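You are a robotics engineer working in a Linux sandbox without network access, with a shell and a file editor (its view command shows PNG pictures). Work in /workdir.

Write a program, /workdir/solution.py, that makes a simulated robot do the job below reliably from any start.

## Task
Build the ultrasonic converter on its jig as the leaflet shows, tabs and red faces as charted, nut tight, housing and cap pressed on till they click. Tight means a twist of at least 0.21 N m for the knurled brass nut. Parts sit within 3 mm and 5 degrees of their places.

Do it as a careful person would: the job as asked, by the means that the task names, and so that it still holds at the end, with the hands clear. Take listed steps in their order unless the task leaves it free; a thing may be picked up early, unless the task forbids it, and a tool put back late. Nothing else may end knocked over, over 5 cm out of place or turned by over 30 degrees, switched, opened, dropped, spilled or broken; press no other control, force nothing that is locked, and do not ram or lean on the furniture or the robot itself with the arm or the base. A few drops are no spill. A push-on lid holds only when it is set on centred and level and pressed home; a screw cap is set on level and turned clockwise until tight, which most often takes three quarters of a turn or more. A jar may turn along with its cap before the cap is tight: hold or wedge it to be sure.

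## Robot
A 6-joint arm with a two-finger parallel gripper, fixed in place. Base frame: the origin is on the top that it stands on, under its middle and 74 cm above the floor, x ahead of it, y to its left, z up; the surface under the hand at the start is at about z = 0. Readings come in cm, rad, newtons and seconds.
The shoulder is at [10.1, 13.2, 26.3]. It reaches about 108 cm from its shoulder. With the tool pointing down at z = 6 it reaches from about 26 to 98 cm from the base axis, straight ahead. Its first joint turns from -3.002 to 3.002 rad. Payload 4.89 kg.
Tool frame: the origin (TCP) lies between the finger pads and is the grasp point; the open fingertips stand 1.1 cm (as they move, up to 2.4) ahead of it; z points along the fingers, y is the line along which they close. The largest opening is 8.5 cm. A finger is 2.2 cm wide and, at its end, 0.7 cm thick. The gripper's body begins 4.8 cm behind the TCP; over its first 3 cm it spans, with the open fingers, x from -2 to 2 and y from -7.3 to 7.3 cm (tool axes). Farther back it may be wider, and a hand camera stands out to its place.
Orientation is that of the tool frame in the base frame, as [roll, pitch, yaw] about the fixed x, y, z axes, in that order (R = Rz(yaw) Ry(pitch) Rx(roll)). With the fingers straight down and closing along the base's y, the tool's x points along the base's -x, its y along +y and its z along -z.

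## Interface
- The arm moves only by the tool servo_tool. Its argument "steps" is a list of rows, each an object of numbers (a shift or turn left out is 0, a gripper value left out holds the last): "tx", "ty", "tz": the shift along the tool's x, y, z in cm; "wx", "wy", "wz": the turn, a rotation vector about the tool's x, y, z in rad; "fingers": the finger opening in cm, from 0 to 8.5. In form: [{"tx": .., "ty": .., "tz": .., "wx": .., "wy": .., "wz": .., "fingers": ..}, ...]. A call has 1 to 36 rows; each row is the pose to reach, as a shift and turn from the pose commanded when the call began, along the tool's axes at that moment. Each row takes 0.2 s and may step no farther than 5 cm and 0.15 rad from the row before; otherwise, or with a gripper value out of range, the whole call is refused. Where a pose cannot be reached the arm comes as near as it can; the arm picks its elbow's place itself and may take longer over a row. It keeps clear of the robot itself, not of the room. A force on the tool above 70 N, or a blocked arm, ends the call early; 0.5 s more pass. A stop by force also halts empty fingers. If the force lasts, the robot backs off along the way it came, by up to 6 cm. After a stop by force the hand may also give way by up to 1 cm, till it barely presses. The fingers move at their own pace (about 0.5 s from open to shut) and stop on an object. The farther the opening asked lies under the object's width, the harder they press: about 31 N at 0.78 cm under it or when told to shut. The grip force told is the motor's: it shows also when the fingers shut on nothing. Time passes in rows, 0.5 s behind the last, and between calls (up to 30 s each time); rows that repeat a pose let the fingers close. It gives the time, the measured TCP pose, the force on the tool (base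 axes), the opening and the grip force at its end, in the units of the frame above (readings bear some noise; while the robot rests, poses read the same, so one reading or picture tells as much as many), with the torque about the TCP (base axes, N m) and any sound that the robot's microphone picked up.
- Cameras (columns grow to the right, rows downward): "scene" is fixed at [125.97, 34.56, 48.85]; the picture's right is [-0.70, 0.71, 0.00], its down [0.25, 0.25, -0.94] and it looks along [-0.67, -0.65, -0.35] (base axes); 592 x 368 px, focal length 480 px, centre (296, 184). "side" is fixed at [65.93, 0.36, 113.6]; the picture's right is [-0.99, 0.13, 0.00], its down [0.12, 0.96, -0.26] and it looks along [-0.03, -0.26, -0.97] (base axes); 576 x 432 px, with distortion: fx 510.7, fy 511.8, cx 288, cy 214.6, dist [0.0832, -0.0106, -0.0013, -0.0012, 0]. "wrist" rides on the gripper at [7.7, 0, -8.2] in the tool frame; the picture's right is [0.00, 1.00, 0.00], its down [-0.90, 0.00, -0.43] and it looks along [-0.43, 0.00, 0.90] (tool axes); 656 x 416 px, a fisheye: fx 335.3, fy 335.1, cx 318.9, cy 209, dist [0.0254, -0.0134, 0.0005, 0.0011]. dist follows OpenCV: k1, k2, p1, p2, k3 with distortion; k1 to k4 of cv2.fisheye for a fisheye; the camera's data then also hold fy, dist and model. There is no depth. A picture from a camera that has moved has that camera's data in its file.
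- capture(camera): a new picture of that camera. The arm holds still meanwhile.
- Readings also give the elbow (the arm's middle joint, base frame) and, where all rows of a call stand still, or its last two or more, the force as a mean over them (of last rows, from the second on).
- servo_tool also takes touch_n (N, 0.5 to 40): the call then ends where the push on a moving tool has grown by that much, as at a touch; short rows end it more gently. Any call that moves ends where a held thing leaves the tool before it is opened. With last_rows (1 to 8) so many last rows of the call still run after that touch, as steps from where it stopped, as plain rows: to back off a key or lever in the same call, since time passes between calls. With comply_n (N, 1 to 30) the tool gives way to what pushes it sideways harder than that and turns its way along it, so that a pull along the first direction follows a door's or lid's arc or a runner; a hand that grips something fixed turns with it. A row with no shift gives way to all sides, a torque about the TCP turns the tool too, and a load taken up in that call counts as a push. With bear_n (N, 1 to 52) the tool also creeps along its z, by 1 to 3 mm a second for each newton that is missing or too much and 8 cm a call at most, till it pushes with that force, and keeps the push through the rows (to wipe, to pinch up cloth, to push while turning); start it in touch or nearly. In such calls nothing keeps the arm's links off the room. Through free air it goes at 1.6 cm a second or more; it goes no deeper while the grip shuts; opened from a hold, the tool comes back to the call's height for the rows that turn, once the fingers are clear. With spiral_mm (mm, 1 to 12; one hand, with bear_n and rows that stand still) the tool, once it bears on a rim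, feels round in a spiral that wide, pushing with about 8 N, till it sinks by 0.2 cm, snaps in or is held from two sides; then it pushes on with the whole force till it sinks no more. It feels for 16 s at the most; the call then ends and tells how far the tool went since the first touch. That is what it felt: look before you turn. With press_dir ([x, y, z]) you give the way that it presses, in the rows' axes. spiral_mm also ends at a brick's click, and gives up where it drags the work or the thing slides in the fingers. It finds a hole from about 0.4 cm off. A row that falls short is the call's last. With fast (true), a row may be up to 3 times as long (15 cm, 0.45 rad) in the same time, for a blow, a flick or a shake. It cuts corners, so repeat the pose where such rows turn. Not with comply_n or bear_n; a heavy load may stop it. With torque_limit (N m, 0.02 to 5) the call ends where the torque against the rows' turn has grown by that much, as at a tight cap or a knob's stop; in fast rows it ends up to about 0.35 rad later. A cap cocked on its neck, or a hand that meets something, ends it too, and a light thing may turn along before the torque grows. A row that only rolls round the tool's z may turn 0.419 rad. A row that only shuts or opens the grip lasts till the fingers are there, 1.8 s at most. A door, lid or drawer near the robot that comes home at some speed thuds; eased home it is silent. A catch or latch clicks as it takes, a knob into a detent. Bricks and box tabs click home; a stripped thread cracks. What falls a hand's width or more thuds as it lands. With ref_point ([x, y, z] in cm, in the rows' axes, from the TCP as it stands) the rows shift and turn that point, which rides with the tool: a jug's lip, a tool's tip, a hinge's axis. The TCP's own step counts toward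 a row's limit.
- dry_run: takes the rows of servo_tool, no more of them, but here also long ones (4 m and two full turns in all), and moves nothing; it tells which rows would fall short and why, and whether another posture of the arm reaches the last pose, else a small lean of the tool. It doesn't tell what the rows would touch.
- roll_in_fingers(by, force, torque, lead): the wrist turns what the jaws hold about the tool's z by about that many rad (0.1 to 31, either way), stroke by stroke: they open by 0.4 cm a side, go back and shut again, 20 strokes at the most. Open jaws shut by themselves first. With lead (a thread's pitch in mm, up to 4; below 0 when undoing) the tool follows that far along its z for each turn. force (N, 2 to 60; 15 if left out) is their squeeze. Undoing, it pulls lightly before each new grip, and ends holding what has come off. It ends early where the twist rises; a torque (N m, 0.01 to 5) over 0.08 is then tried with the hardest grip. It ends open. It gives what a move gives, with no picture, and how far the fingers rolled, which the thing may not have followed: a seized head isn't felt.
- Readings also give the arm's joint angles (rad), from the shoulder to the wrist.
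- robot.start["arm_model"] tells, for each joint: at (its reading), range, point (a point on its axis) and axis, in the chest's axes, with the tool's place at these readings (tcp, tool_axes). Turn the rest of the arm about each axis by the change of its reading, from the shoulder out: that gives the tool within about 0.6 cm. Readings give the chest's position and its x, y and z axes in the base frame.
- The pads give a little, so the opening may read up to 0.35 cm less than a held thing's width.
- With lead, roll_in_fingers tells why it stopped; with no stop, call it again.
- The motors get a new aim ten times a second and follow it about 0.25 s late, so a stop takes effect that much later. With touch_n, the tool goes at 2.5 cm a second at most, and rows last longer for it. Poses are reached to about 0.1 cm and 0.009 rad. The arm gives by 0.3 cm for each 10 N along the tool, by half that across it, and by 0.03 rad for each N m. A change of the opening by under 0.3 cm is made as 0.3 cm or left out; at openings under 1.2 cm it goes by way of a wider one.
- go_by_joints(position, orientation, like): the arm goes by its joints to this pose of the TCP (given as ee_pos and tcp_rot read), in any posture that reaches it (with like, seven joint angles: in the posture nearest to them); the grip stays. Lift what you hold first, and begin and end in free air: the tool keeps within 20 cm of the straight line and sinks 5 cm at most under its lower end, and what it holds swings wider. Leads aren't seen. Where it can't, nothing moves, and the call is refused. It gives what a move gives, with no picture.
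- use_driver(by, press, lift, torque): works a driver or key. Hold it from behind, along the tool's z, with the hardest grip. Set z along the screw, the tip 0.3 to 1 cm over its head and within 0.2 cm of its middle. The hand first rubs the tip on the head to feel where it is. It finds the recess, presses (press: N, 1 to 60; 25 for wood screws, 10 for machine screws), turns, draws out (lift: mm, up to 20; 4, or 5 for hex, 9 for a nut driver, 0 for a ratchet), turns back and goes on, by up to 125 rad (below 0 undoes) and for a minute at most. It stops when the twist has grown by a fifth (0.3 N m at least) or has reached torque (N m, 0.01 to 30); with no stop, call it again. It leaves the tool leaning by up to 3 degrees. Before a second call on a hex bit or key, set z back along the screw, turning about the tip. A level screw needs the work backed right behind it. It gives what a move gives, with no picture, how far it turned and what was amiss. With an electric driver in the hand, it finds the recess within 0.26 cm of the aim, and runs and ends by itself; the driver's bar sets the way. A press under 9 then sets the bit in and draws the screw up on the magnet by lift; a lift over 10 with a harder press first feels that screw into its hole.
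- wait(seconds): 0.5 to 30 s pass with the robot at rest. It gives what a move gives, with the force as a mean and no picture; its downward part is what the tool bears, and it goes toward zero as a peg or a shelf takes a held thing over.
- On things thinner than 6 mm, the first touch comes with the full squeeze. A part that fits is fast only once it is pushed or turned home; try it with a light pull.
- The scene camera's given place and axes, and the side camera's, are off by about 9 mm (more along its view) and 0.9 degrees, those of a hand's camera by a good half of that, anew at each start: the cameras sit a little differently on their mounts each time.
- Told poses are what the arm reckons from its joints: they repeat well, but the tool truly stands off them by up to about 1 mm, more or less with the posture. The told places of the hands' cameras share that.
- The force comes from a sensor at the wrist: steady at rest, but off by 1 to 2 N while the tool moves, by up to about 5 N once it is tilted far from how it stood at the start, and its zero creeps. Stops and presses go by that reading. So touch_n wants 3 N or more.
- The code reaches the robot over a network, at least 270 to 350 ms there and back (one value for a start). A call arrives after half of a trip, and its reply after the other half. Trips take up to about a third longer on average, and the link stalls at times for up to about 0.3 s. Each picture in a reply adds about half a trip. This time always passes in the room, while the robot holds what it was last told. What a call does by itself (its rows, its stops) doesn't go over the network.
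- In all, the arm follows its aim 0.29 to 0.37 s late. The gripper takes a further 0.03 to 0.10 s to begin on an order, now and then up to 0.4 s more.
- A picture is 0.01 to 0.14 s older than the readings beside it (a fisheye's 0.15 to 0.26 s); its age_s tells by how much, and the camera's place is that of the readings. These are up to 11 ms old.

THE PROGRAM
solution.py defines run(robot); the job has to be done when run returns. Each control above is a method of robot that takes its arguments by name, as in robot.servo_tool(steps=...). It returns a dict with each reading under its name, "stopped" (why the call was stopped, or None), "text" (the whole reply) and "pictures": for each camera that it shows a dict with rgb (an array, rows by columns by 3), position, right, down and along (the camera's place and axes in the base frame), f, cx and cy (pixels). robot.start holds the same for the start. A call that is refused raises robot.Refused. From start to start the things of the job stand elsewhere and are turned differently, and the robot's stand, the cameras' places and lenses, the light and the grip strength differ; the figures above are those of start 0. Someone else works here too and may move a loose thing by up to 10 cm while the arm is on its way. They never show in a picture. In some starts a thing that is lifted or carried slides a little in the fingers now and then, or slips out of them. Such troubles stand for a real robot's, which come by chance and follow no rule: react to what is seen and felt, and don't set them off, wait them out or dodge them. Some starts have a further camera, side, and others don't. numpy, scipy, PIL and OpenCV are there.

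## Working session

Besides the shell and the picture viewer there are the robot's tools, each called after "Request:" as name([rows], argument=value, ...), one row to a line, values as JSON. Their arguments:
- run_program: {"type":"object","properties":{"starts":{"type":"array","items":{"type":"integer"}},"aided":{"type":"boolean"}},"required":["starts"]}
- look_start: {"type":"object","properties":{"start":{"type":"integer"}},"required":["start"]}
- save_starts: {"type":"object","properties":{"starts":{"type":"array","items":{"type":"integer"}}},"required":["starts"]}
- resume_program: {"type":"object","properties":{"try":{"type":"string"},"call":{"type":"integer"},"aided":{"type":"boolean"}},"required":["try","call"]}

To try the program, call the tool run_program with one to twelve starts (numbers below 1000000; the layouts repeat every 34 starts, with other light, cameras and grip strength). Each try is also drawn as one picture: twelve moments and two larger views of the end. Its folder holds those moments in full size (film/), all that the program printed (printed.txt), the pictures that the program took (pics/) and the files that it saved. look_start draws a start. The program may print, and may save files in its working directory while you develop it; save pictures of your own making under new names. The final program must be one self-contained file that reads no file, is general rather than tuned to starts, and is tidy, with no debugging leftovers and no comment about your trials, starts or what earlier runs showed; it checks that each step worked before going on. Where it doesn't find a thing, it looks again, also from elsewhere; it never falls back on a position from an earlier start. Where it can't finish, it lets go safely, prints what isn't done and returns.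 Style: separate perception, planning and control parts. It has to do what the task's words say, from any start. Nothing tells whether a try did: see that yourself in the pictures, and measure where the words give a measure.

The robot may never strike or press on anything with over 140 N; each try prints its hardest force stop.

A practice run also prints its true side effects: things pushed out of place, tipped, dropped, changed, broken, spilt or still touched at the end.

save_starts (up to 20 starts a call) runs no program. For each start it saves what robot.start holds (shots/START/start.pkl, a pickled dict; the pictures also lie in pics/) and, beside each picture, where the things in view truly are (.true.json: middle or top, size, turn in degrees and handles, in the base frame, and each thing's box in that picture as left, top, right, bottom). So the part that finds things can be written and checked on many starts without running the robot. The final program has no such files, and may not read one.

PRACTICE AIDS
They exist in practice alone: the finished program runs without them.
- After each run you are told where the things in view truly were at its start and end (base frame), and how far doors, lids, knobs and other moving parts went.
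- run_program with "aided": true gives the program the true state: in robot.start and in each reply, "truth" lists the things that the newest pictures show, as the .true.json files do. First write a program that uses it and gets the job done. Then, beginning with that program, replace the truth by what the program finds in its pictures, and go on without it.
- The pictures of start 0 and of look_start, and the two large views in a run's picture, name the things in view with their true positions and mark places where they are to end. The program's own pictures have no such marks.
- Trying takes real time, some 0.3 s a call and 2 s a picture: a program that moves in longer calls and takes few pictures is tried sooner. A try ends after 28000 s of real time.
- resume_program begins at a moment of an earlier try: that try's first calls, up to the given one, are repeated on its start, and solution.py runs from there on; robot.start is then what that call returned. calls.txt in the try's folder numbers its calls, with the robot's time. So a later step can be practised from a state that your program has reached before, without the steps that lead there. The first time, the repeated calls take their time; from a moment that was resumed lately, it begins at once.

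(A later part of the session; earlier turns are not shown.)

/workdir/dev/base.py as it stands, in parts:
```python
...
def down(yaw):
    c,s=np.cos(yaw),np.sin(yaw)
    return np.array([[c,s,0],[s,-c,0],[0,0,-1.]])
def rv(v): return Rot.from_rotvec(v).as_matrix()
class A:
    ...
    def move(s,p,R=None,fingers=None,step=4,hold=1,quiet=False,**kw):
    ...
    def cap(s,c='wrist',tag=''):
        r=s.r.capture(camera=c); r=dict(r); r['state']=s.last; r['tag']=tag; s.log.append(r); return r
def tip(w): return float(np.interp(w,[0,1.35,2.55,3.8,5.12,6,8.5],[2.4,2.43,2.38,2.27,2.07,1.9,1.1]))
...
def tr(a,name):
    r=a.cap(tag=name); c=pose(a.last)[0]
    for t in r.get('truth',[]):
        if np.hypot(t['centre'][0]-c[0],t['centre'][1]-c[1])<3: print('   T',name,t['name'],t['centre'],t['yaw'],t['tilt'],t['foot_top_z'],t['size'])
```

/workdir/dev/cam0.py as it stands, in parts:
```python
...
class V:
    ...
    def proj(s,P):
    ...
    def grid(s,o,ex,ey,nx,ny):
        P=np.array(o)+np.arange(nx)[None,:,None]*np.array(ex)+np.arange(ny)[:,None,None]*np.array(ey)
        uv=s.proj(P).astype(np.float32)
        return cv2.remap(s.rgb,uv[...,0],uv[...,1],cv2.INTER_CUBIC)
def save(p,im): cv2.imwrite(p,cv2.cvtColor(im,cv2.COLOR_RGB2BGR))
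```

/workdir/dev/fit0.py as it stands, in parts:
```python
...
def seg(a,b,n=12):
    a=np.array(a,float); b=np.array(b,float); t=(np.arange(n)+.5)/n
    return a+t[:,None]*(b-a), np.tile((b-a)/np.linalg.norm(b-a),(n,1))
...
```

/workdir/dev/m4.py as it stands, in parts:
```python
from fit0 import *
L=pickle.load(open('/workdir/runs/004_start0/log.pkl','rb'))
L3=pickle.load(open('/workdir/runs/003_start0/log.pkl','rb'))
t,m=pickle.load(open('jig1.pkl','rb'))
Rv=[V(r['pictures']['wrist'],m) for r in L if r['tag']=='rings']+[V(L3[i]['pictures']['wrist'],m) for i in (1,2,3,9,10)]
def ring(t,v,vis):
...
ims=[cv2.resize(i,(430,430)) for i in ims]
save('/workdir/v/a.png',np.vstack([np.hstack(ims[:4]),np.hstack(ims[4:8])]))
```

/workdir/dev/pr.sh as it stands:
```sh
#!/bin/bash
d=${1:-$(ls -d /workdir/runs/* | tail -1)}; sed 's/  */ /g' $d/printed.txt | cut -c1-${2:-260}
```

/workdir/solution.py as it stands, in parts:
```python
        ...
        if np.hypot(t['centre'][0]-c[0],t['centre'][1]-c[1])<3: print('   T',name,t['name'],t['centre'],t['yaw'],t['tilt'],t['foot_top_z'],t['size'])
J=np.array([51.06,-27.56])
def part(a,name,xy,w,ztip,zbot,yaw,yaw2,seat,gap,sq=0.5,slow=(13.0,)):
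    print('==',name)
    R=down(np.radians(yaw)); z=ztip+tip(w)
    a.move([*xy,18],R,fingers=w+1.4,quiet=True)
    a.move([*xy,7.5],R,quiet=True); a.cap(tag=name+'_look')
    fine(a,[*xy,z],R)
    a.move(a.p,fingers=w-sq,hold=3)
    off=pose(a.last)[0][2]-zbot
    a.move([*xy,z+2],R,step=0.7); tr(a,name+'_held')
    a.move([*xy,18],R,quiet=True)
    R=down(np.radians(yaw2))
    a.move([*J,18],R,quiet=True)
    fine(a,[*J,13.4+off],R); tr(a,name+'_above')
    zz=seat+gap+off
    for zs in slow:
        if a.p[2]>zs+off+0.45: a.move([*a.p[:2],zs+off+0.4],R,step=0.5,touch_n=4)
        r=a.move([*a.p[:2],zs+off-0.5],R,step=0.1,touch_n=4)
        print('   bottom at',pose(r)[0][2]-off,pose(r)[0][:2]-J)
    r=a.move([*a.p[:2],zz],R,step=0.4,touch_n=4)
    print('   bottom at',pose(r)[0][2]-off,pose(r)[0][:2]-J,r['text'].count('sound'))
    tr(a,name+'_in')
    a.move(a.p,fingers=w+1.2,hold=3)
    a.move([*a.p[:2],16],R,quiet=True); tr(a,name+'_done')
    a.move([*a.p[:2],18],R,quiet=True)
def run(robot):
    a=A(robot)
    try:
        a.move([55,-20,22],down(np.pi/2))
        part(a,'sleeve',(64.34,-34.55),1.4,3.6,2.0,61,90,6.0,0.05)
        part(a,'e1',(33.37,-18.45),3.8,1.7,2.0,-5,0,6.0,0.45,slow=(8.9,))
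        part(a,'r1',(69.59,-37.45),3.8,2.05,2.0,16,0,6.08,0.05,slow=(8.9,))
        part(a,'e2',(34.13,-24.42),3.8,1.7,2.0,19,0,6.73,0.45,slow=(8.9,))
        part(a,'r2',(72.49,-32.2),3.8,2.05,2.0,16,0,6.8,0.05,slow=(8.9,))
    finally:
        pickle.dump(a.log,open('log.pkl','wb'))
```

```bash
cd /workdir; dev/pr.sh | head -75
```

```text
move [ 55. -20. 22.] err [-0.03 -0.05 -0.01] [-0.002 -0.001 -0.002] F [0.4, 0.9, 0.8] T [-0.13, 0.07, 0.0] w 8.53 0.0 None 3.6
== sleeve
 fine [-0.04 -0.01 -0.018]
move [ 64.37 -34.54 6.028] err [-0.07 -0.03 -0.008] [ 0.001 -0.005 0.002] F [0.8, 0.0, 0.5] T [0.02, 0.11, 0.02] w 1.4 19.2 None 12.6
move [ 64.34 -34.55 8.028] err [-0.05 -0.03 -0.078] [ 0.001 -0.005 0.002] F [0.6, 0.1, -0.3] T [-0.02, 0.08, -0.01] w 1.4 19.4 None 14.3
 T sleeve_held white insulating sleeve [64.3, -34.5, 5.4] 151.0 1 [4.0, 6.9] [1.4, 1.4, 2.9]
 fine [ 0.07 0. -0.09]
 T sleeve_above white insulating sleeve [51.1, -27.5, 14.8] 180.0 1 [13.4, 16.3] [1.4, 1.4, 2.9]
move [ 51.13 -27.57 16.52] err [-0.06 0.02 0.27] [ 0.002 0.006 -0.002] F [-0.3, 0.2, 0.2] T [0.0, 0.03, -0.01] w 1.4 18.2 stopped in row 9: the force on the tool changed by as much as was asked; the commanded pose now lies on the row's line, as far along as th
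 bottom at 12.77 [0.01 0.01]
move [ 51.07 -27.55 10.07] err [-0.02 -0.03 3.09] [ 0. 0.004 -0.002] F [-0.2, 0.2, -0.2] T [0.04, 0.03, -0.01] w 1.4 18.4 stopped in row 11: the force on the tool changed by as much as was asked; the commanded pose now lies on the row's line, as far along as t
 bottom at 9.14 [-0.01 -0.02] 0
 T sleeve_in white insulating sleeve [51.1, -27.5, 10.7] 180.0 0 [9.2, 12.1] [1.4, 1.4, 2.9]
move [ 51.05 -27.58 13.16] err [0. 0. 0.01] [0. 0. 0.] F [0.4, -0.1, -0.1] T [0.01, 0.05, 0.01] w 2.65 0.0 None 29.7
 T sleeve_done white insulating sleeve [51.0, -27.5, 7.5] -180.0 0 [6.0, 8.9] [1.4, 1.4, 2.9]
== e1
 fine [ 0. 0.01 -0.05]
move [ 33.3 -18.4 3.97] err [ 0.08 -0.04 -0.04] [-0.004 -0.005 0.001] F [0.6, -0.2, 0.4] T [0.02, 0.09, 0.01] w 3.8 17.2 None 43.7
move [ 33.37 -18.45 5.97] err [ 0.05 -0.06 -0.02] [-0.004 -0.005 0.001] F [0.3, 0.6, 0.2] T [-0.06, 0.05, -0.01] w 3.8 17.5 None 45.5
 T e1_held copper electrode [33.6, -18.5, 4.6] -5.0 0 [4.0, 5.2] [4.3, 3.8, 1.2]
 fine [-0.04 0.02 0.06]
 T e1_above white insulating sleeve [51.0, -27.5, 7.5] -180.0 0 [6.0, 8.9] [1.4, 1.4, 2.9]
 T e1_above copper electrode [51.2, -27.5, 14.1] 0.0 0 [13.5, 14.7] [4.3, 3.8, 1.2]
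move [ 50.95 -27.58 11.23] err [0.08 0.02 0.06] [-0.002 -0.003 0.003] F [0.8, 0.2, 0.0] T [-0.02, 0.13, 0.01] w 3.8 18.1 None 56.0
move [ 50.95 -27.58 10.33] err [0.11 0.02 0.07] [-0.002 -0.003 0.003] F [0.0, 0.1, 0.2] T [0.0, 0.0, 0.01] w 3.8 17.6 None 59.2
 bottom at 8.47 [0. 0.]
move [ 50.95 -27.58 8.38] err [ 0.12 -0.02 0.13] [-0.002 -0.003 0.003] F [0.1, 0.6, -0.1] T [-0.07, 0.03, 0.02] w 3.8 17.9 None 61.3
 bottom at 6.58 [ 0.01 -0.04] 0
 T e1_in white insulating sleeve [51.0, -27.5, 7.5] -180.0 0 [6.0, 8.9] [1.4, 1.4, 2.9]
 T e1_in copper electrode [51.3, -27.6, 7.2] 0.0 0 [6.6, 7.8] [4.3, 3.8, 1.2]
move [ 50.95 -27.58 8.38] err [ 0.11 -0.02 0.13] [-0.002 -0.003 0.003] F [0.5, 0.5, -0.1] T [-0.05, 0.07, 0.02] w 5.0 0.0 None 63.7
 T e1_done white insulating sleeve [51.0, -27.5, 7.5] -180.0 0 [6.0, 8.9] [1.4, 1.4, 2.9]
 T e1_done copper electrode [51.2, -27.5, 6.6] 0.0 0 [6.0, 7.2] [4.3, 3.8, 1.2]
== r1
 fine [-0.02 0.01 0.19]
move [ 69.45 -37.47 4.32] err [0.13 0.03 0.2 ] [-0.005 -0.007 0.006] F [0.1, 0.2, 0.1] T [-0.04, 0.03, 0.0] w 3.8 18.3 None 76.2
move [ 69.59 -37.45 6.32] err [0.08 0.05 0.18] [-0.005 -0.007 0.006] F [0.5, -0.1, -0.8] T [0.03, 0.06, 0.0] w 3.8 17.5 None 77.9
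 T r1_held piezo ring [69.6, -37.4, 4.3] 151.0 1 [4.0, 4.7] [3.8, 3.8, 0.6]
 T r1_held ring board [71.0, -34.8, 1.2] 151.0 0 [0.0, 2.3] [18.4, 12.4, 2.3]
 fine [0.02 0.01 0.08]
 T r1_above white insulating sleeve [51.0, -27.5, 7.5] -180.0 0 [6.0, 8.9] [1.4, 1.4, 2.9]
 T r1_above copper electrode [51.2, -27.5, 6.6] 0.0 0 [6.0, 7.2] [4.3, 3.8, 1.2]
 T r1_above piezo ring [51.0, -27.6, 13.8] 135.0 0 [13.5, 14.2] [3.8, 3.8, 0.6]
move [ 51.06 -27.57 11.82] err [0.04 0.01 0.09] [-0.004 -0.009 0.002] F [-0.2, 0.6, -0.3] T [-0.06, -0.03, 0.04] w 3.8 18.0 None 88.5
move [ 51.06 -27.57 10.92] err [ 0.07 -0. 0.11] [-0.006 -0.009 0.002] F [0.2, 0.0, 0.0] T [0.0, 0.02, 0.02] w 3.8 17.3 None 91.7
 bottom at 8.51 [ 0.07 -0.01]
move [ 51.06 -27.57 8.65] err [ 0.1 -0. 0.04] [-0.006 -0.009 0.002] F [0.0, 0.3, 0.0] T [-0.04, -0.01, -0.01] w 3.8 17.5 None 94.0
 bottom at 6.17 [ 0.1 -0.01] 0
 T r1_in white insulating sleeve [51.0, -27.6, 7.5] 180.0 0 [6.0, 8.9] [1.4, 1.4, 2.9]
 T r1_in copper electrode [51.2, -27.5, 6.6] 0.0 0 [6.0, 7.2] [4.3, 3.8, 1.2]
 T r1_in piezo ring [51.1, -27.6, 6.6] 135.0 0 [6.2, 6.9] [3.8, 3.8, 0.6]
move [ 51.06 -27.57 8.65] err [ 0.1 -0. 0.04] [-0.006 -0.009 0.002] F [0.1, 0.0, 0.7] T [0.01, 0.0, 0.0] w 5.0 0.1 None 96.4
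 T r1_done white insulating sleeve [51.0, -27.5, 7.5] 180.0 0 [6.0, 8.9] [1.4, 1.4, 2.9]
 T r1_done copper electrode [51.2, -27.5, 6.6] 0.0 0 [6.0, 7.2] [4.3, 3.8, 1.2]
 T r1_done piezo ring [51.1, -27.6, 6.4] 135.0 0 [6.1, 6.8] [3.8, 3.8, 0.6]
== e2
 fine [ 0.07 -0.04 -0.02]
move [ 34.08 -24.38 3.97] err [ 0.11 -0.08 -0.02] [ 0.003 -0.008 0. ] F [-0.2, 1.0, 0.3] T [-0.13, -0.03, 0.01] w 3.8 17.5 None 108.7
move [ 34.13 -24.42 5.97] err [ 0.07 -0.04 -0.03] [ 0.003 -0.006 0. ] F [0.6, -0.1, -0.4] T [0.03, 0.06, 0.01] w 3.8 18.2 None 110.4
 T e2_held copper electrode [33.9, -24.6, 4.6] -161.0 1 [4.0, 5.3] [4.3, 3.8, 1.2]
 fine [-0.03 0.05 0.09]
 T e2_above white insulating sleeve [51.0, -27.5, 7.5] 180.0 0 [6.0, 8.9] [1.4, 1.4, 2.9]
 T e2_above copper electrode [51.2, -27.5, 6.6] 0.0 0 [6.0, 7.2] [4.3, 3.8, 1.2]
 T e2_above copper electrode [50.7, -27.5, 14.1] -180.0 1 [13.5, 14.8] [4.3, 3.8, 1.2]
 T e2_above piezo ring [51.1, -27.6, 6.4] 135.0 0 [6.1, 6.8] [3.8, 3.8, 0.6]
move [ 50.99 -27.55 11.25] err [0.07 0.05 0.09] [-0.004 -0.007 0.002] F [0.4, 0.9, -0.5] T [-0.13, 0.05, 0.02] w 3.8 17.5 None 121.0
move [ 50.99 -27.55 10.35] err [0.11 0.03 0.04] [-0.004 -0.007 0.002] F [0.4, 0.1, 0.3] T [-0.03, 0.05, 0.02] w 3.8 17.6 None 124.1
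 bottom at 8.440000000000001 [0.04 0.04]
move [ 50.99 -27.55 9.13] err [ 0.12 -0.01 0.1 ] [-0.004 -0.007 0.002] F [0.1, 0.5, 0.4] T [-0.09, 0.02, 0.01] w 3.8 17.6 None 126.0
 bottom at 7.28 [0.05 0. ] 0
 T e2_in white insulating sleeve [51.0, -27.5, 7.5] 180.0 0 [6.0, 8.9] [1.4, 1.4, 2.9]
 T e2_in copper electrode [51.2, -27.5, 6.6] 0.0 0 [6.0, 7.2] [4.3, 3.8, 1.2]
 T e2_in copper electrode [50.8, -27.5, 7.9] -180.0 1 [7.3, 8.6] [4.3, 3.8, 1.2]
 T e2_in piezo ring [51.1, -27.6, 6.4] 135.0 0 [6.1, 6.8] [3.8, 3.8, 0.6]
move [ 50.99 -27.55 9.13] err [ 0.13 -0.01 0.12] [-0.004 -0.007 0.002] F [0.1, 0.8, 0.1] T [-0.13, 0.02, 0.01] w 5.0 0.1 None 128.4
```

```bash
cd /workdir; grep -m1 stopped runs/006_start0/printed.txt | sed 's/.*stopped/stopped/'; cat > dev/tags.py <<'EOF'
import pickle,sys,numpy as np,cv2
L=pickle.load(open(sys.argv[1]+'/log.pkl','rb')); tags=sys.argv[4:]
x0,y0,x1,y1=map(int,sys.argv[2].split(',')); cols,sc=sys.argv[3].split(','); cols=int(cols); sc=float(sc)
ims=[]
for r in L:
    if r['tag'] in tags or not tags:
        im=list(r['pictures'].values())[0]['rgb'][y0:y1,x0:x1]; im=cv2.resize(im,None,fx=sc,fy=sc,interpolation=cv2.INTER_CUBIC); cv2.putText(im,r['tag'],(3,14),0,.5,(255,255,0)); ims.append(im)
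h=max(i.shape[0] for i in ims); w=max(i.shape[1] for i in ims)
ims=[np.pad(i,((0,h-i.shape[0]),(0,w-i.shape[1]),(0,0))) for i in ims]
while len(ims)%cols: ims.append(ims[0]*0)
cv2.imwrite('/workdir/v/a.png',np.vstack([np.hstack(ims[i:i+cols]) for i in range(0,len(ims),cols)])[...,::-1])
EOF
python3 dev/tags.py runs/006_start0 220,170,420,370 4,2.2 sleeve_held sleeve_above e1_held e1_above e1_in r1_held r1_above e2_above e2_in r2_above r2_in r2_done
```

```text
stopped in row 9: the force on the tool changed by as much as was asked; the commanded pose now lies on the row's line, as far along as the tool got 24.2
```

View /workdir/v/a.png

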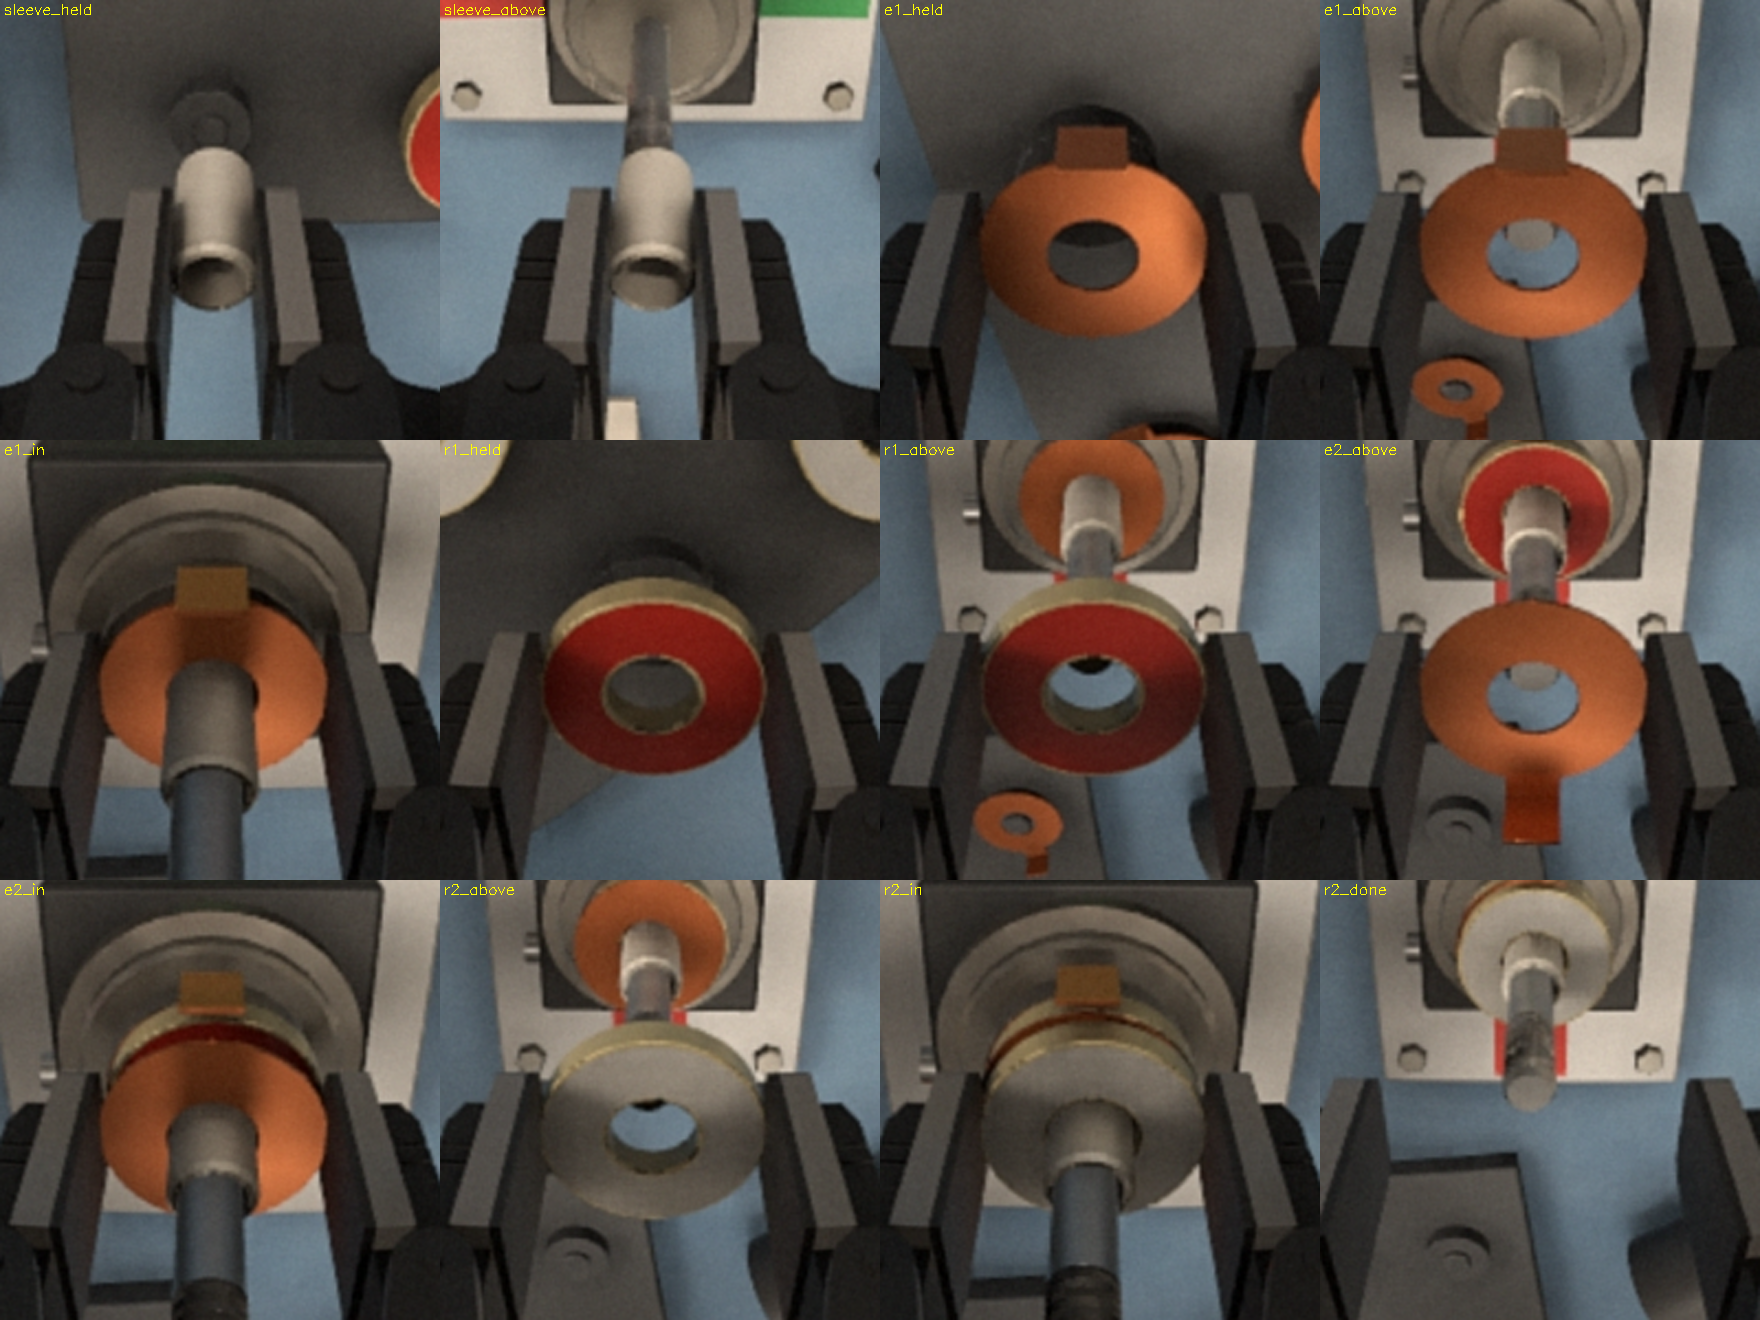

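```bash
cd /workdir/dev; cat > m5.py <<'EOF'
from fit0 import *
L=pickle.load(open('/workdir/runs/004_start0/log.pkl','rb'))
t,m=pickle.load(open('jig1.pkl','rb'))
S={s:pickle.load(open(f'/workdir/shots/{s}/start.pkl','rb')) for s in range(34)}
def box(x0,x1,y0,y1,z0,z1):
    o=[]
    for z in (z0,z1):
        c=[(x0,y0,z),(x1,y0,z),(x1,y1,z),(x0,y1,z)]
        o+=[seg(c[i],c[(i+1)%4],30)[0] for i in range(4)]
    return np.vstack(o)
ims=[]
for s in (13,17,3,10,14,26):
    v=V(S[s]['pictures']['side']); im=v.grid([-30,35,9.5],[.14,0,0],[0,-.14,0],450,500)
    for x in range(-30,40,10): cv2.line(im,(int((x+30)/.14),0),(int((x+30)/.14),500),(255,255,0) if x else (255,0,0))
    for y in range(-30,40,10): cv2.line(im,(0,int((35-y)/.14)),(450,int((35-y)/.14)),(255,255,0) if y else (255,0,0))
    ims.append(im)
v=V([r for r in L if r['tag']=='stand'][3]['pictures']['wrist'],m)
for x0 in (15,):
    im=v.grid([x0,-35,35],[0,.14,0],[0,0,-.08],450,500)
    for y in range(-30,40,10): cv2.line(im,(int((y+35)/.14),0),(int((y+35)/.14),500),(255,255,0) if y else (255,0,0))
    for z in range(0,40,5): cv2.line(im,(0,int((35-z)/.08)),(450,int((35-z)/.08)),(255,255,0) if z else (255,0,0))
    ims.append(im)
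ims.append(cv2.resize(S[5]['pictures']['scene']['rgb'][:200,400:580],(450,500)))
save('/workdir/v/a.png',np.vstack([np.hstack(ims[:4]),np.hstack(ims[4:])]))
EOF
python3 m5.py
```

```text
(no output)
```

View /workdir/v/a.png

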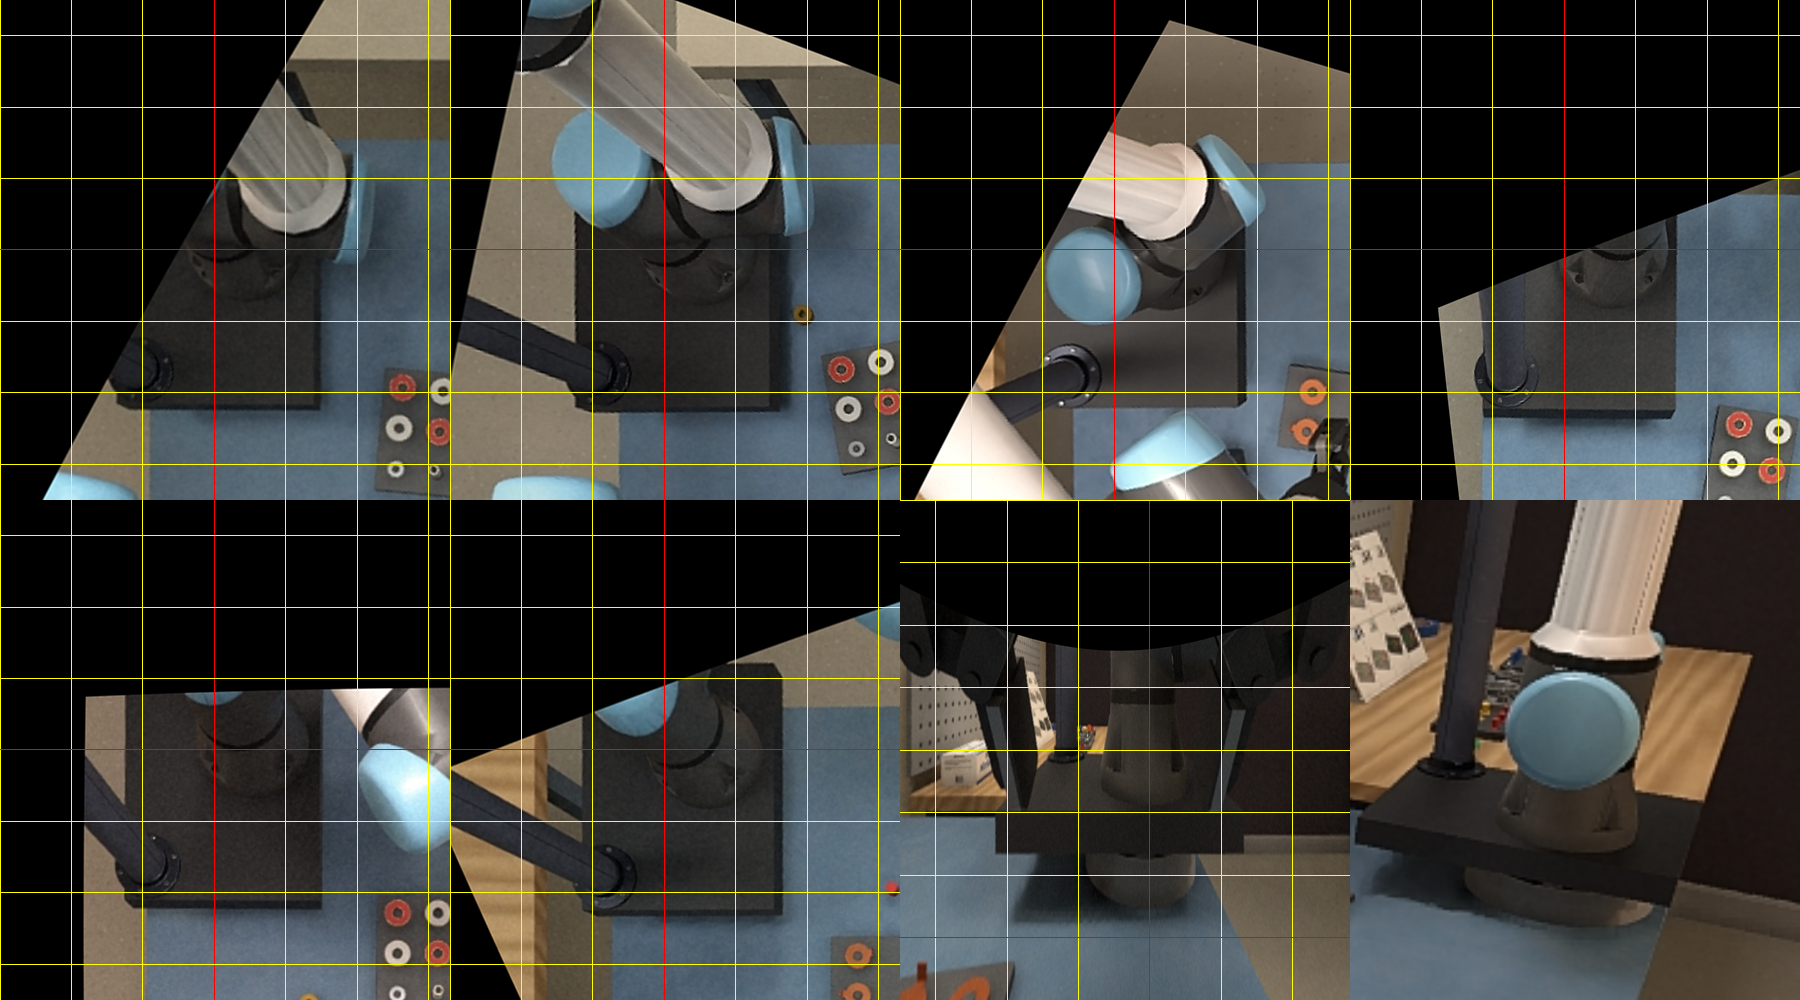

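```bash
cd /workdir/dev; cat > m6.py <<'EOF'
from fit0 import *
import json,glob
S={s:pickle.load(open(f'/workdir/shots/{s}/start.pkl','rb')) for s in range(34)}
for s in range(0,34):
    o=[]
    T={}
    for f in glob.glob(f'/workdir/shots/{s}/pics/*.true.json'):
        for t in json.load(open(f))['things']: T[(t['name'],tuple(t['centre']))]=t
    c=np.mean([t['centre'] for k,t in T.items() if k[0] in('copper electrode','piezo ring')],0)
    for cam in ('scene','side','wrist'):
        v=V(S[s]['pictures'][cam]); g=np.mgrid[-30:30:1.,-30:30:1.].reshape(2,-1).T; P=np.c_[g+c[:2],np.zeros(len(g))]
        uv=v.proj(P); h,w=v.rgb.shape[:2]; ok=(uv[:,0]>0)&(uv[:,0]<w-1)&(uv[:,1]>0)&(uv[:,1]<h-1)
        px=cv2.blur(v.img,(3,3))[uv[ok,1].astype(int),uv[ok,0].astype(int)]; b=(px[:,2]-px[:,0])/(px[:,2]+px[:,0]+10)
        sel=b>0.7*np.percentile(b,85) if len(b) else b>0
        o.append(str(np.median(px[sel],0).astype(int)) if sel.sum()>200 else '-')
    v=V(S[s]['pictures']['scene']); aim=v.pos+v.R[2]*(10-v.pos[2])/v.R[2,2]
    print(s,*o,np.round(aim[:2]-c[:2]))
EOF
python3 m6.py
```

```text
0 [111 132 143] [102 121 132] [123 143 154] [ 1. -8.]
1 [111 132 147] [107 125 143] [143 166 187] [17. -1.]
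2 [118 151 173] [108 136 162] [118 139 154] [6. 6.]
3 [110 131 149] [126 145 162] [154 180 210] [ -8. -11.]
4 [113 137 160] [111 134 157] [134 159 185] [11. -4.]
5 [ 99 115 129] [ 99 111 120] [110 127 139] [ 9. -1.]
6 [ 97 116 133] [ 92 109 126] [113 134 151] [13.  8.]
7 [111 132 151] [117 141 160] [137 158 178] [-6. 10.]
8 [110 133 149] [ 93 119 140] [104 133 150] [ 4. -6.]
9 [ 86 111 133] [104 121 140] [112 131 151] [ 5. -2.]
10 [105 126 145] [115 140 159] [132 146 161] [ 9. -4.]
11 [ 99 122 138] [101 126 149] [117 144 163] [  8. -25.]
12 [ 89 106 116] [ 92 111 121] [113 138 151] [ -4. -22.]
13 [ 99 121 139] [ 87 105 118] [109 130 144] [17. 19.]
14 [104 124 142] [108 122 138] [117 137 155] [26. 26.]
15 [140 165 180] [119 145 159] [144 173 192] [-17. -13.]
16 [102 121 143] [100 128 157] [125 153 176] [-9. 21.]
17 [ 97 114 133] [ 88 106 121] [120 141 157] [28. 16.]
18 [124 150 172] [101 125 149] [166 200 237] [-22. -23.]
19 [104 120 130] [ 96 118 134] [132 158 178] [29. 17.]
20 [114 137 153] [117 147 166] [125 154 171] [-1. -8.]
21 [100 131 155] [106 130 148] [121 151 173] [ 6. -2.]
22 [ 95 120 137] [102 124 140] [118 147 167] [  5. -19.]
23 [113 139 159] [106 125 142] [118 141 163] [9. 1.]
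24 [133 157 172] [ 96 121 137] [111 131 149] [26.  4.]
25 [123 148 169] [116 137 151] [132 157 176] [ -3. -13.]
26 [108 125 134] [ 99 120 136] [111 135 151] [-4. -8.]
27 [110 130 151] [103 125 146] [124 141 162] [ -4. -14.]
28 [118 142 163] [117 139 158] [153 179 199] [15.  4.]
29 [135 156 171] [124 144 160] [151 179 204] [ 41. -24.]
30 [106 127 142] [102 117 127] [126 146 161] [  1. -11.]
31 [ 94 118 137] [ 90 109 127] [121 140 154] [19.  2.]
32 [ 92 108 114] [ 87 104 114] [107 138 157] [17. 17.]
33 [100 121 137] [112 125 136] [124 147 162] [ 7. -6.]
```

```bash
cd /workdir; python3 - <<'EOF'
s=open('solution.py').read()
i=s.index('J=np.array'); j=s.index('def run(robot)')
open('dev/part0.py','w').write(s[i:j].replace("tr(a,name+'_above')","a.cap(tag=name+'_above')").replace("tr(a,name+'_in')","a.cap(tag=name+'_in')").replace("tr(a,name+'_held')","a.cap(tag=name+'_held')").replace("tr(a,name+'_done')","a.cap(tag=name+'_done')"))
EOF
cat dev/base.py dev/part0.py > solution.py; cat >> solution.py <<'EOF'
def fetch(a,name,xy,w,h,tilt,dest):
    az=np.arctan2(xy[1],xy[0]-6)
    R=down(az+np.pi)@rv([0,-tilt,0]); print(R[:,2])
    low=0.25+1.1*np.sin(tilt)
    tipc=np.array([*xy,0.])+R[:,2]*0; g=np.array([*xy,h/2]); d=(h/2-low)/np.cos(tilt)
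    p=g+R[:,2]*(d-tip(w))
    R=R@rv([0,0,np.pi])
    a.move([75,-20,20],down(az+0.0),quiet=True)
    a.move(p-R[:,2]*8,R,fingers=w+2); print(a.last['joint angles']); a.cap(tag=name+'_far')
    a.move(p,R,step=2);  print(a.last['joint angles']); a.move(a.p,fingers=w-.6,hold=3)
    a.move(p+[-2,1,5],R,step=2); a.cap(tag=name+'_farheld')
    q=p-[*xy,0]+[*dest,0]
    a.move(q+[0,0,5],R,quiet=True); a.move(q+[0,0,0.5],R,quiet=True); a.move(q-[0,0,.3],R,step=.1,touch_n=3)
    a.move(a.p,fingers=w+2,hold=3); a.move(a.p+[0,0,12],quiet=True); tr(a,name+'_staged')
def run(robot):
    a=A(robot)
    try:
        part(a,'e3',(23.83,-19.68),3.8,1.7,2.0,22,0,7.5,0.45,slow=(8.9,))
        part(a,'r3',(77.77,-35.12),3.8,2.05,2.0,16,0,7.6,0.05,slow=(8.9,))
        part(a,'e4',(24.6,-25.65),3.8,1.7,2.0,-1,0,8.25,0.45,slow=())
        part(a,'r4',(74.83,-40.34),3.8,2.05,2.0,16,0,8.3,0.05,slow=())
        fetch(a,'mass',(95.15,-24.7),3.8,2.2,0.35,(70,-15))
        part(a,'mass',(70,-15),3.8,0.5,0,0,0,9.0,0.0)
        part(a,'washer',(67.24,-29.31),2.4,1.75,2.0,16,0,11.2,0.3)
        fetch(a,'nut',(96.05,-36),2.8,1.2,0.5,(70,-15))
    finally:
        pickle.dump(a.log,open('log.pkl','wb'))
EOF
```

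```text
(no output)
```

Request:
resume_program(try="runs/006_start0", call=105, aided=true)

```text
start 0: the program ran to its end; ended at 388 s after 146 calls; force stops 0; side effects: none; picture: runs/007_start0/film.png
truly, at the start (base frame, cm): white insulating sleeve middle [64.3, -34.5, 3.5], turned 151.0 degrees; copper electrode middle [33.6, -18.4, 2.6], turned -5.0 degrees; piezo ring middle [77.7, -35.1, 2.3], turned 151.0 degrees; copper electrode middle [33.8, -24.5, 2.6], turned -161.0 degrees; piezo ring middle [74.8, -40.3, 2.3], turned 151.0 degrees; copper electrode middle [24.0, -19.5, 2.6], turned 22.0 degrees; piezo ring middle [69.5, -37.4, 2.3], turned 151.0 degrees; copper electrode middle [24.3, -25.6, 2.6], turned 179.0 degrees; piezo ring middle [72.4, -32.2, 2.3], turned 151.0 degrees; steel back mass middle [95.1, -24.7, 1.1], turned 48.0 degrees; thick washer middle [67.2, -29.3, 2.1], turned 151.0 degrees; knurled brass nut middle [96.0, -36.0, 0.6], turned -17.0 degrees; black converter housing middle [35.6, -37.4, 2.9], turned -55.0 degrees; red dust cap middle [50.0, -8.4, 0.8], turned 18.0 degrees; electrode board middle [28.9, -22.0, 1.2], turned -173.0 degrees
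truly, at the end (base frame, cm): white insulating sleeve middle [51.0, -27.6, 7.5], turned 179.0 degrees; copper electrode middle [51.2, -27.5, 6.6], turned 0.0 degrees; piezo ring middle [77.7, -35.1, 2.3], turned 151.0 degrees; copper electrode middle [50.8, -27.5, 7.3], turned 180.0 degrees; piezo ring middle [74.8, -40.3, 2.3], turned 151.0 degrees; copper electrode middle [24.0, -19.5, 2.6], turned 22.0 degrees; piezo ring middle [51.1, -27.6, 6.4], turned 135.0 degrees; copper electrode middle [24.3, -25.6, 2.6], turned 179.0 degrees; piezo ring middle [51.0, -27.6, 7.2], turned 135.0 degrees; steel back mass middle [95.1, -24.7, 1.1], turned 48.0 degrees; thick washer middle [67.2, -29.3, 2.1], turned 151.0 degrees; knurled brass nut middle [96.0, -36.0, 0.6], turned -17.0 degrees; black converter housing middle [35.6, -37.4, 2.9], turned -55.0 degrees; red dust cap middle [50.0, -8.4, 0.8], turned 18.0 degrees; ring board middle [71.0, -34.8, 1.2], turned 151.0 degrees
3.27 0.0 None 315.9
move [ 70.   -15.     4.77] err [-0.07  0.    5.62] [ 0.     0.002 -0.004] F [0.4, 1.2, -0.1] T [-0.15, 0.06, 0.01] w 3.27 0.1 None 317.6
  fine [ 0.02 -0.04  5.67]
move [ 51.11 -27.59  20.9 ] err [-0.06  0.02  5.66] [ 0.     0.002 -0.004] F [-0.3, 0.9, -0.5] T [-0.12, -0.05, 0.02] w 3.27 0.1 None 328.8
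   bottom at 18.159999999999997 [-0.01 -0.01]
move [ 51.11 -27.59  17.4 ] err [-0.06  0.02  5.68] [ 0.     0.002 -0.004] F [0.4, 0.4, 1.0] T [-0.03, 0.05, 0.02] w 3.27 0.0 None 331.7
   bottom at 14.679999999999998 [-0.01 -0.01] 0
move [ 51.11 -27.59  17.4 ] err [-0.06  0.01  5.69] [-0.002  0.002 -0.004] F [0.3, 0.4, 1.1] T [-0.03, 0.05, 0.03] w 5.0 0.1 None 334.1
== washer
  fine [ 0.03  -0.03   5.614]
move [ 67.32  -29.34    4.136] err [-0.05   0.01   5.614] [ 0.002  0.005 -0.002] F [0.7, 0.5, 0.3] T [-0.06, 0.11, 0.0] w 1.88 0.1 None 346.2
move [ 67.24  -29.31    6.136] err [-0.06   0.01   5.624] [ 0.002  0.005 -0.002] F [0.6, 0.8, -0.7] T [-0.12, 0.08, -0.01] w 1.88 0.1 None 347.9
  fine [ 0.05 -0.01  5.67]
move [ 51.09 -27.62  20.25] err [0.01 0.06 5.69] [ 0.004  0.002 -0.004] F [0.9, 0.9, 0.3] T [-0.11, 0.13, 0.0] w 1.88 0.1 None 358.4
   bottom at 18.19 [0.04 0.  ]
move [ 51.09 -27.62  19.25] err [-0.01  0.03  5.72] [ 0.004  0.002 -0.004] F [0.1, 0.7, 0.7] T [-0.08, 0.02, 0.01] w 1.88 0.1 None 360.2
   bottom at 17.22 [ 0.02 -0.03] 0
move [ 51.09 -27.62  19.25] err [-0.01  0.03  5.73] [ 0.004  0.002 -0.004] F [0.0, 0.7, 0.6] T [-0.08, 0.0, 0.0] w 3.6 0.2 None 362.6
[ 0.445 -0.178 -0.878]
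move [ 91.349 -34.121   9.867] err [-0.109 -0.069  5.533] [ 0.003  0.003 -0.003] F [-0.7, 1.5, 0.6] T [-0.16, -0.04, -0.05] w 4.8 0.1 None 370.7
[-0.548, 0.986, 0.0, 1.054, 2.529, 1.492, 2.997]
move [ 94.91  -35.544   2.847] err [-0.15  -0.026  5.563] [ 0.003  0.003 -0.003] F [-0.2, 1.5, 0.5] T [-0.15, 0.01, -0.07] w 4.8 0.0 None 373.1
[-0.541, 1.176, 0.0, 0.862, 2.529, 1.496, 3.004]
move [ 94.91  -35.544   2.847] err [-0.15  -0.036  5.573] [ 0.003  0.003 -0.003] F [-0.5, 1.6, 0.3] T [-0.16, -0.04, -0.08] w 2.2 0.0 None 375.0
move [ 92.91  -34.544   7.847] err [-0.13  -0.056  5.593] [ 0.002  0.001 -0.003] F [0.2, 1.5, 0.0] T [-0.18, 0.04, -0.07] w 2.2 0.1 None 376.7
move [ 68.86  -14.544   2.547] err [ 0.57  -0.796  5.643] [-0.001  0.001  0.014] F [0.6, 1.5, 1.0] T [-0.11, 0.14, -0.08] w 2.2 0.1 None 384.0
move [ 68.86  -14.544   2.547] err [ 0.56  -0.796  5.633] [-0.001  0.001  0.014] F [0.7, 1.4, 0.9] T [-0.12, 0.14, -0.08] w 4.8 0.1 None 386.1
```

```bash
cd /workdir; dev/pr.sh "" 150 | grep -v fine | awk '/== r4/{f=1} f||/bottom/' | head -60
```

```text
 bottom at 14.049999999999999 [0.06 0.02]
 bottom at 13.63 [0.04 0. ] 0
 bottom at 14.120000000000001 [-0.02 -0.03]
 bottom at 13.370000000000001 [-0.02 -0.03] 0
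 bottom at 14.430000000000001 [ 0.01 -0.03] 0
== r4
move [ 74.95 -40.38 4.32] err [-0.18 0. 5.65] [-0.001 0.003 -0. ] F [0.5, 0.1, 0.5] T [0.02, 0.09, 0.0] w 3.33 0.0 None 265.9
move [ 74.83 -40.34 6.32] err [-0.13 0.03 5.62] [-0.001 0.003 -0. ] F [1.0, 0.3, -0.6] T [-0.03, 0.14, -0.01] w 3.33 0.2 None 267.6
move [ 51.12 -27.6 16.32] err [-0.08 0.04 5.72] [-0.002 0.005 0.002] F [0.3, 0.4, -0.1] T [-0.05, 0.05, 0.01] w 3.27 0.1 None 279.2
 bottom at 14.069999999999999 [-0.02 0. ] 0
move [ 51.12 -27.6 16.32] err [-0.09 0.04 5.72] [-0.002 0.005 -0.007] F [0.1, 0.3, 0.0] T [-0.03, 0.03, 0.02] w 5.0 0.0 None 281.6
[ 0.33 -0.092 -0.939]
move [ 91.923 -23.806 10.275] err [-0.103 -0.024 5.495] [0.002 0.002 0.002] F [-1.1, 0.9, -0.6] T [-0.11, -0.17, -0.02] w 5.8 0.0 None 289.4
[-0.438, 0.948, 0.0, 1.042, 2.332, 1.511, 2.983]
move [ 94.566 -24.538 2.76 ] err [-0.066 -0.042 5.53 ] [0.002 0.002 0.002] F [-0.3, 0.6, 0.1] T [-0.07, -0.03, -0.03] w 5.8 0.2 None 291.8
[-0.433, 1.108, 0.0, 0.927, 2.379, 1.513, 2.988]
move [ 94.566 -24.538 2.76 ] err [-0.076 -0.042 5.54 ] [0.002 0.001 0.002] F [0.0, 0.8, 0.3] T [-0.08, 0.01, -0.02] w 3.2 0.1 None 293.8
move [ 92.566 -23.538 7.76 ] err [-0.066 -0.072 5.54 ] [0.002 0.002 0.002] F [0.1, 1.0, -0.7] T [-0.12, 0.02, -0.06] w 3.2 0.0 None 295.5
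move [ 69.416 -14.838 2.46 ] err [-0.056 -0.002 5.65 ] [0.002 0.001 0.002] F [-0.2, 1.0, 0.3] T [-0.1, -0.01, -0.05] w 3.2 0.1 None 302.8
move [ 69.416 -14.838 2.46 ] err [-0.056 -0.002 5.65 ] [0.002 0.001 0.002] F [-0.3, 1.2, 0.3] T [-0.14, -0.02, -0.04] w 5.8 0.1 None 304.7
== mass
move [ 70.07 -15.03 2.77] err [-0.09 -0.04 5.63] [ 0. -0. -0.004] F [0.3, 0.9, 0.3] T [-0.13, 0.06, 0.03] w 3.27 0.0 None 315.9
move [ 70. -15. 4.77] err [-0.07 0. 5.62] [ 0. 0.002 -0.004] F [0.4, 1.2, -0.1] T [-0.15, 0.06, 0.01] w 3.27 0.1 None 317.6
move [ 51.11 -27.59 20.9 ] err [-0.06 0.02 5.66] [ 0. 0.002 -0.004] F [-0.3, 0.9, -0.5] T [-0.12, -0.05, 0.02] w 3.27 0.1 None 328.8
 bottom at 18.159999999999997 [-0.01 -0.01]
move [ 51.11 -27.59 17.4 ] err [-0.06 0.02 5.68] [ 0. 0.002 -0.004] F [0.4, 0.4, 1.0] T [-0.03, 0.05, 0.02] w 3.27 0.0 None 331.7
 bottom at 14.679999999999998 [-0.01 -0.01] 0
move [ 51.11 -27.59 17.4 ] err [-0.06 0.01 5.69] [-0.002 0.002 -0.004] F [0.3, 0.4, 1.1] T [-0.03, 0.05, 0.03] w 5.0 0.1 None 334.1
== washer
move [ 67.32 -29.34 4.136] err [-0.05 0.01 5.614] [ 0.002 0.005 -0.002] F [0.7, 0.5, 0.3] T [-0.06, 0.11, 0.0] w 1.88 0.1 None 346.2
move [ 67.24 -29.31 6.136] err [-0.06 0.01 5.624] [ 0.002 0.005 -0.002] F [0.6, 0.8, -0.7] T [-0.12, 0.08, -0.01] w 1.88 0.1 None 347.9
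move [ 51.09 -27.62 20.25] err [0.01 0.06 5.69] [ 0.004 0.002 -0.004] F [0.9, 0.9, 0.3] T [-0.11, 0.13, 0.0] w 1.88 0.1 None 358.4
 bottom at 18.19 [0.04 0. ]
move [ 51.09 -27.62 19.25] err [-0.01 0.03 5.72] [ 0.004 0.002 -0.004] F [0.1, 0.7, 0.7] T [-0.08, 0.02, 0.01] w 1.88 0.1 None 360.2
 bottom at 17.22 [ 0.02 -0.03] 0
move [ 51.09 -27.62 19.25] err [-0.01 0.03 5.73] [ 0.004 0.002 -0.004] F [0.0, 0.7, 0.6] T [-0.08, 0.0, 0.0] w 3.6 0.2 None 362.6
[ 0.445 -0.178 -0.878]
move [ 91.349 -34.121 9.867] err [-0.109 -0.069 5.533] [ 0.003 0.003 -0.003] F [-0.7, 1.5, 0.6] T [-0.16, -0.04, -0.05] w 4.8 0.1 None 370.7
[-0.548, 0.986, 0.0, 1.054, 2.529, 1.492, 2.997]
move [ 94.91 -35.544 2.847] err [-0.15 -0.026 5.563] [ 0.003 0.003 -0.003] F [-0.2, 1.5, 0.5] T [-0.15, 0.01, -0.07] w 4.8 0.0 None 373.1
[-0.541, 1.176, 0.0, 0.862, 2.529, 1.496, 3.004]
move [ 94.91 -35.544 2.847] err [-0.15 -0.036 5.573] [ 0.003 0.003 -0.003] F [-0.5, 1.6, 0.3] T [-0.16, -0.04, -0.08] w 2.2 0.0 None 375.0
move [ 92.91 -34.544 7.847] err [-0.13 -0.056 5.593] [ 0.002 0.001 -0.003] F [0.2, 1.5, 0.0] T [-0.18, 0.04, -0.07] w 2.2 0.1 None 376.7
move [ 68.86 -14.544 2.547] err [ 0.57 -0.796 5.643] [-0.001 0.001 0.014] F [0.6, 1.5, 1.0] T [-0.11, 0.14, -0.08] w 2.2 0.1 None 384.0
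move [ 68.86 -14.544 2.547] err [ 0.56 -0.796 5.633] [-0.001 0.001 0.014] F [0.7, 1.4, 0.9] T [-0.12, 0.14, -0.08] w 4.8 0.1 None 386.1
```

```bash
cd /workdir; dev/pr.sh "" 200 | head -5; python3 -c "
import pickle
L=pickle.load(open('runs/007_start0/log.pkl','rb'))
print(L[0]['state']['text'])
"; head -4 runs/007_start0/calls.txt; sed -n 105,110p runs/007_start0/calls.txt
```

```text
== e3
 fine [-0.02 -0.02 5.75]
move [ 23.89 -19.74 3.97] err [-0.08 0.04 5.75] [ 0.001 0.002 -0.003] F [0.7, 0.2, 0.3] T [-0.03, 0.11, 0.0] w 3.33 0.0 None 173.3
move [ 23.83 -19.68 5.97] err [-0.06 0.18 5.76] [ 0.001 0.002 -0.003] F [0.7, 0.2, -0.5] T [-0.01, 0.1, -0.04] w 3.33 0.0 None 175.0
 fine [0.04 0.03 5.66]
time_s: 168.3
ee_pos: [23.77, -19.62, 9.9]
tcp_rot: [-3.138, 0.002, 0.381]
contact_force: [0.5, 1.0, 0.4]
wrist_torque: [-0.13, 0.06, 0.02]
grip_width: 5.33
grip_force: 0.0
joint angles: [-1.363, -0.147, 0.0, 2.779, 2.628, 1.573, 1.396]
elbow: [5.4, 6.21, 68.3]
out of reach, approached as far as the arm can: row 3 (row 3: the arm would meet the robot's body; short by 2.3 cm and 0.0 rad)
joints allow a turn about the tool's z of: [1.571, -4.363]
chest position: [-0.0, 0.01, 26.3]
chest axes: [[1.0, 0.0, 0.0], [0.0, 1.0, 0.0], [0.0, 0.0, 1.0]]
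1 3.6 s servo_tool
2 5.7 s servo_tool
3 7.5 s servo_tool
4 7.8 s capture
105 164.1 s servo_tool
106 166.8 s servo_tool
107 168.3 s servo_tool
108 168.7 s capture
109 170.0 s servo_tool
110 171.3 s servo_tool
```

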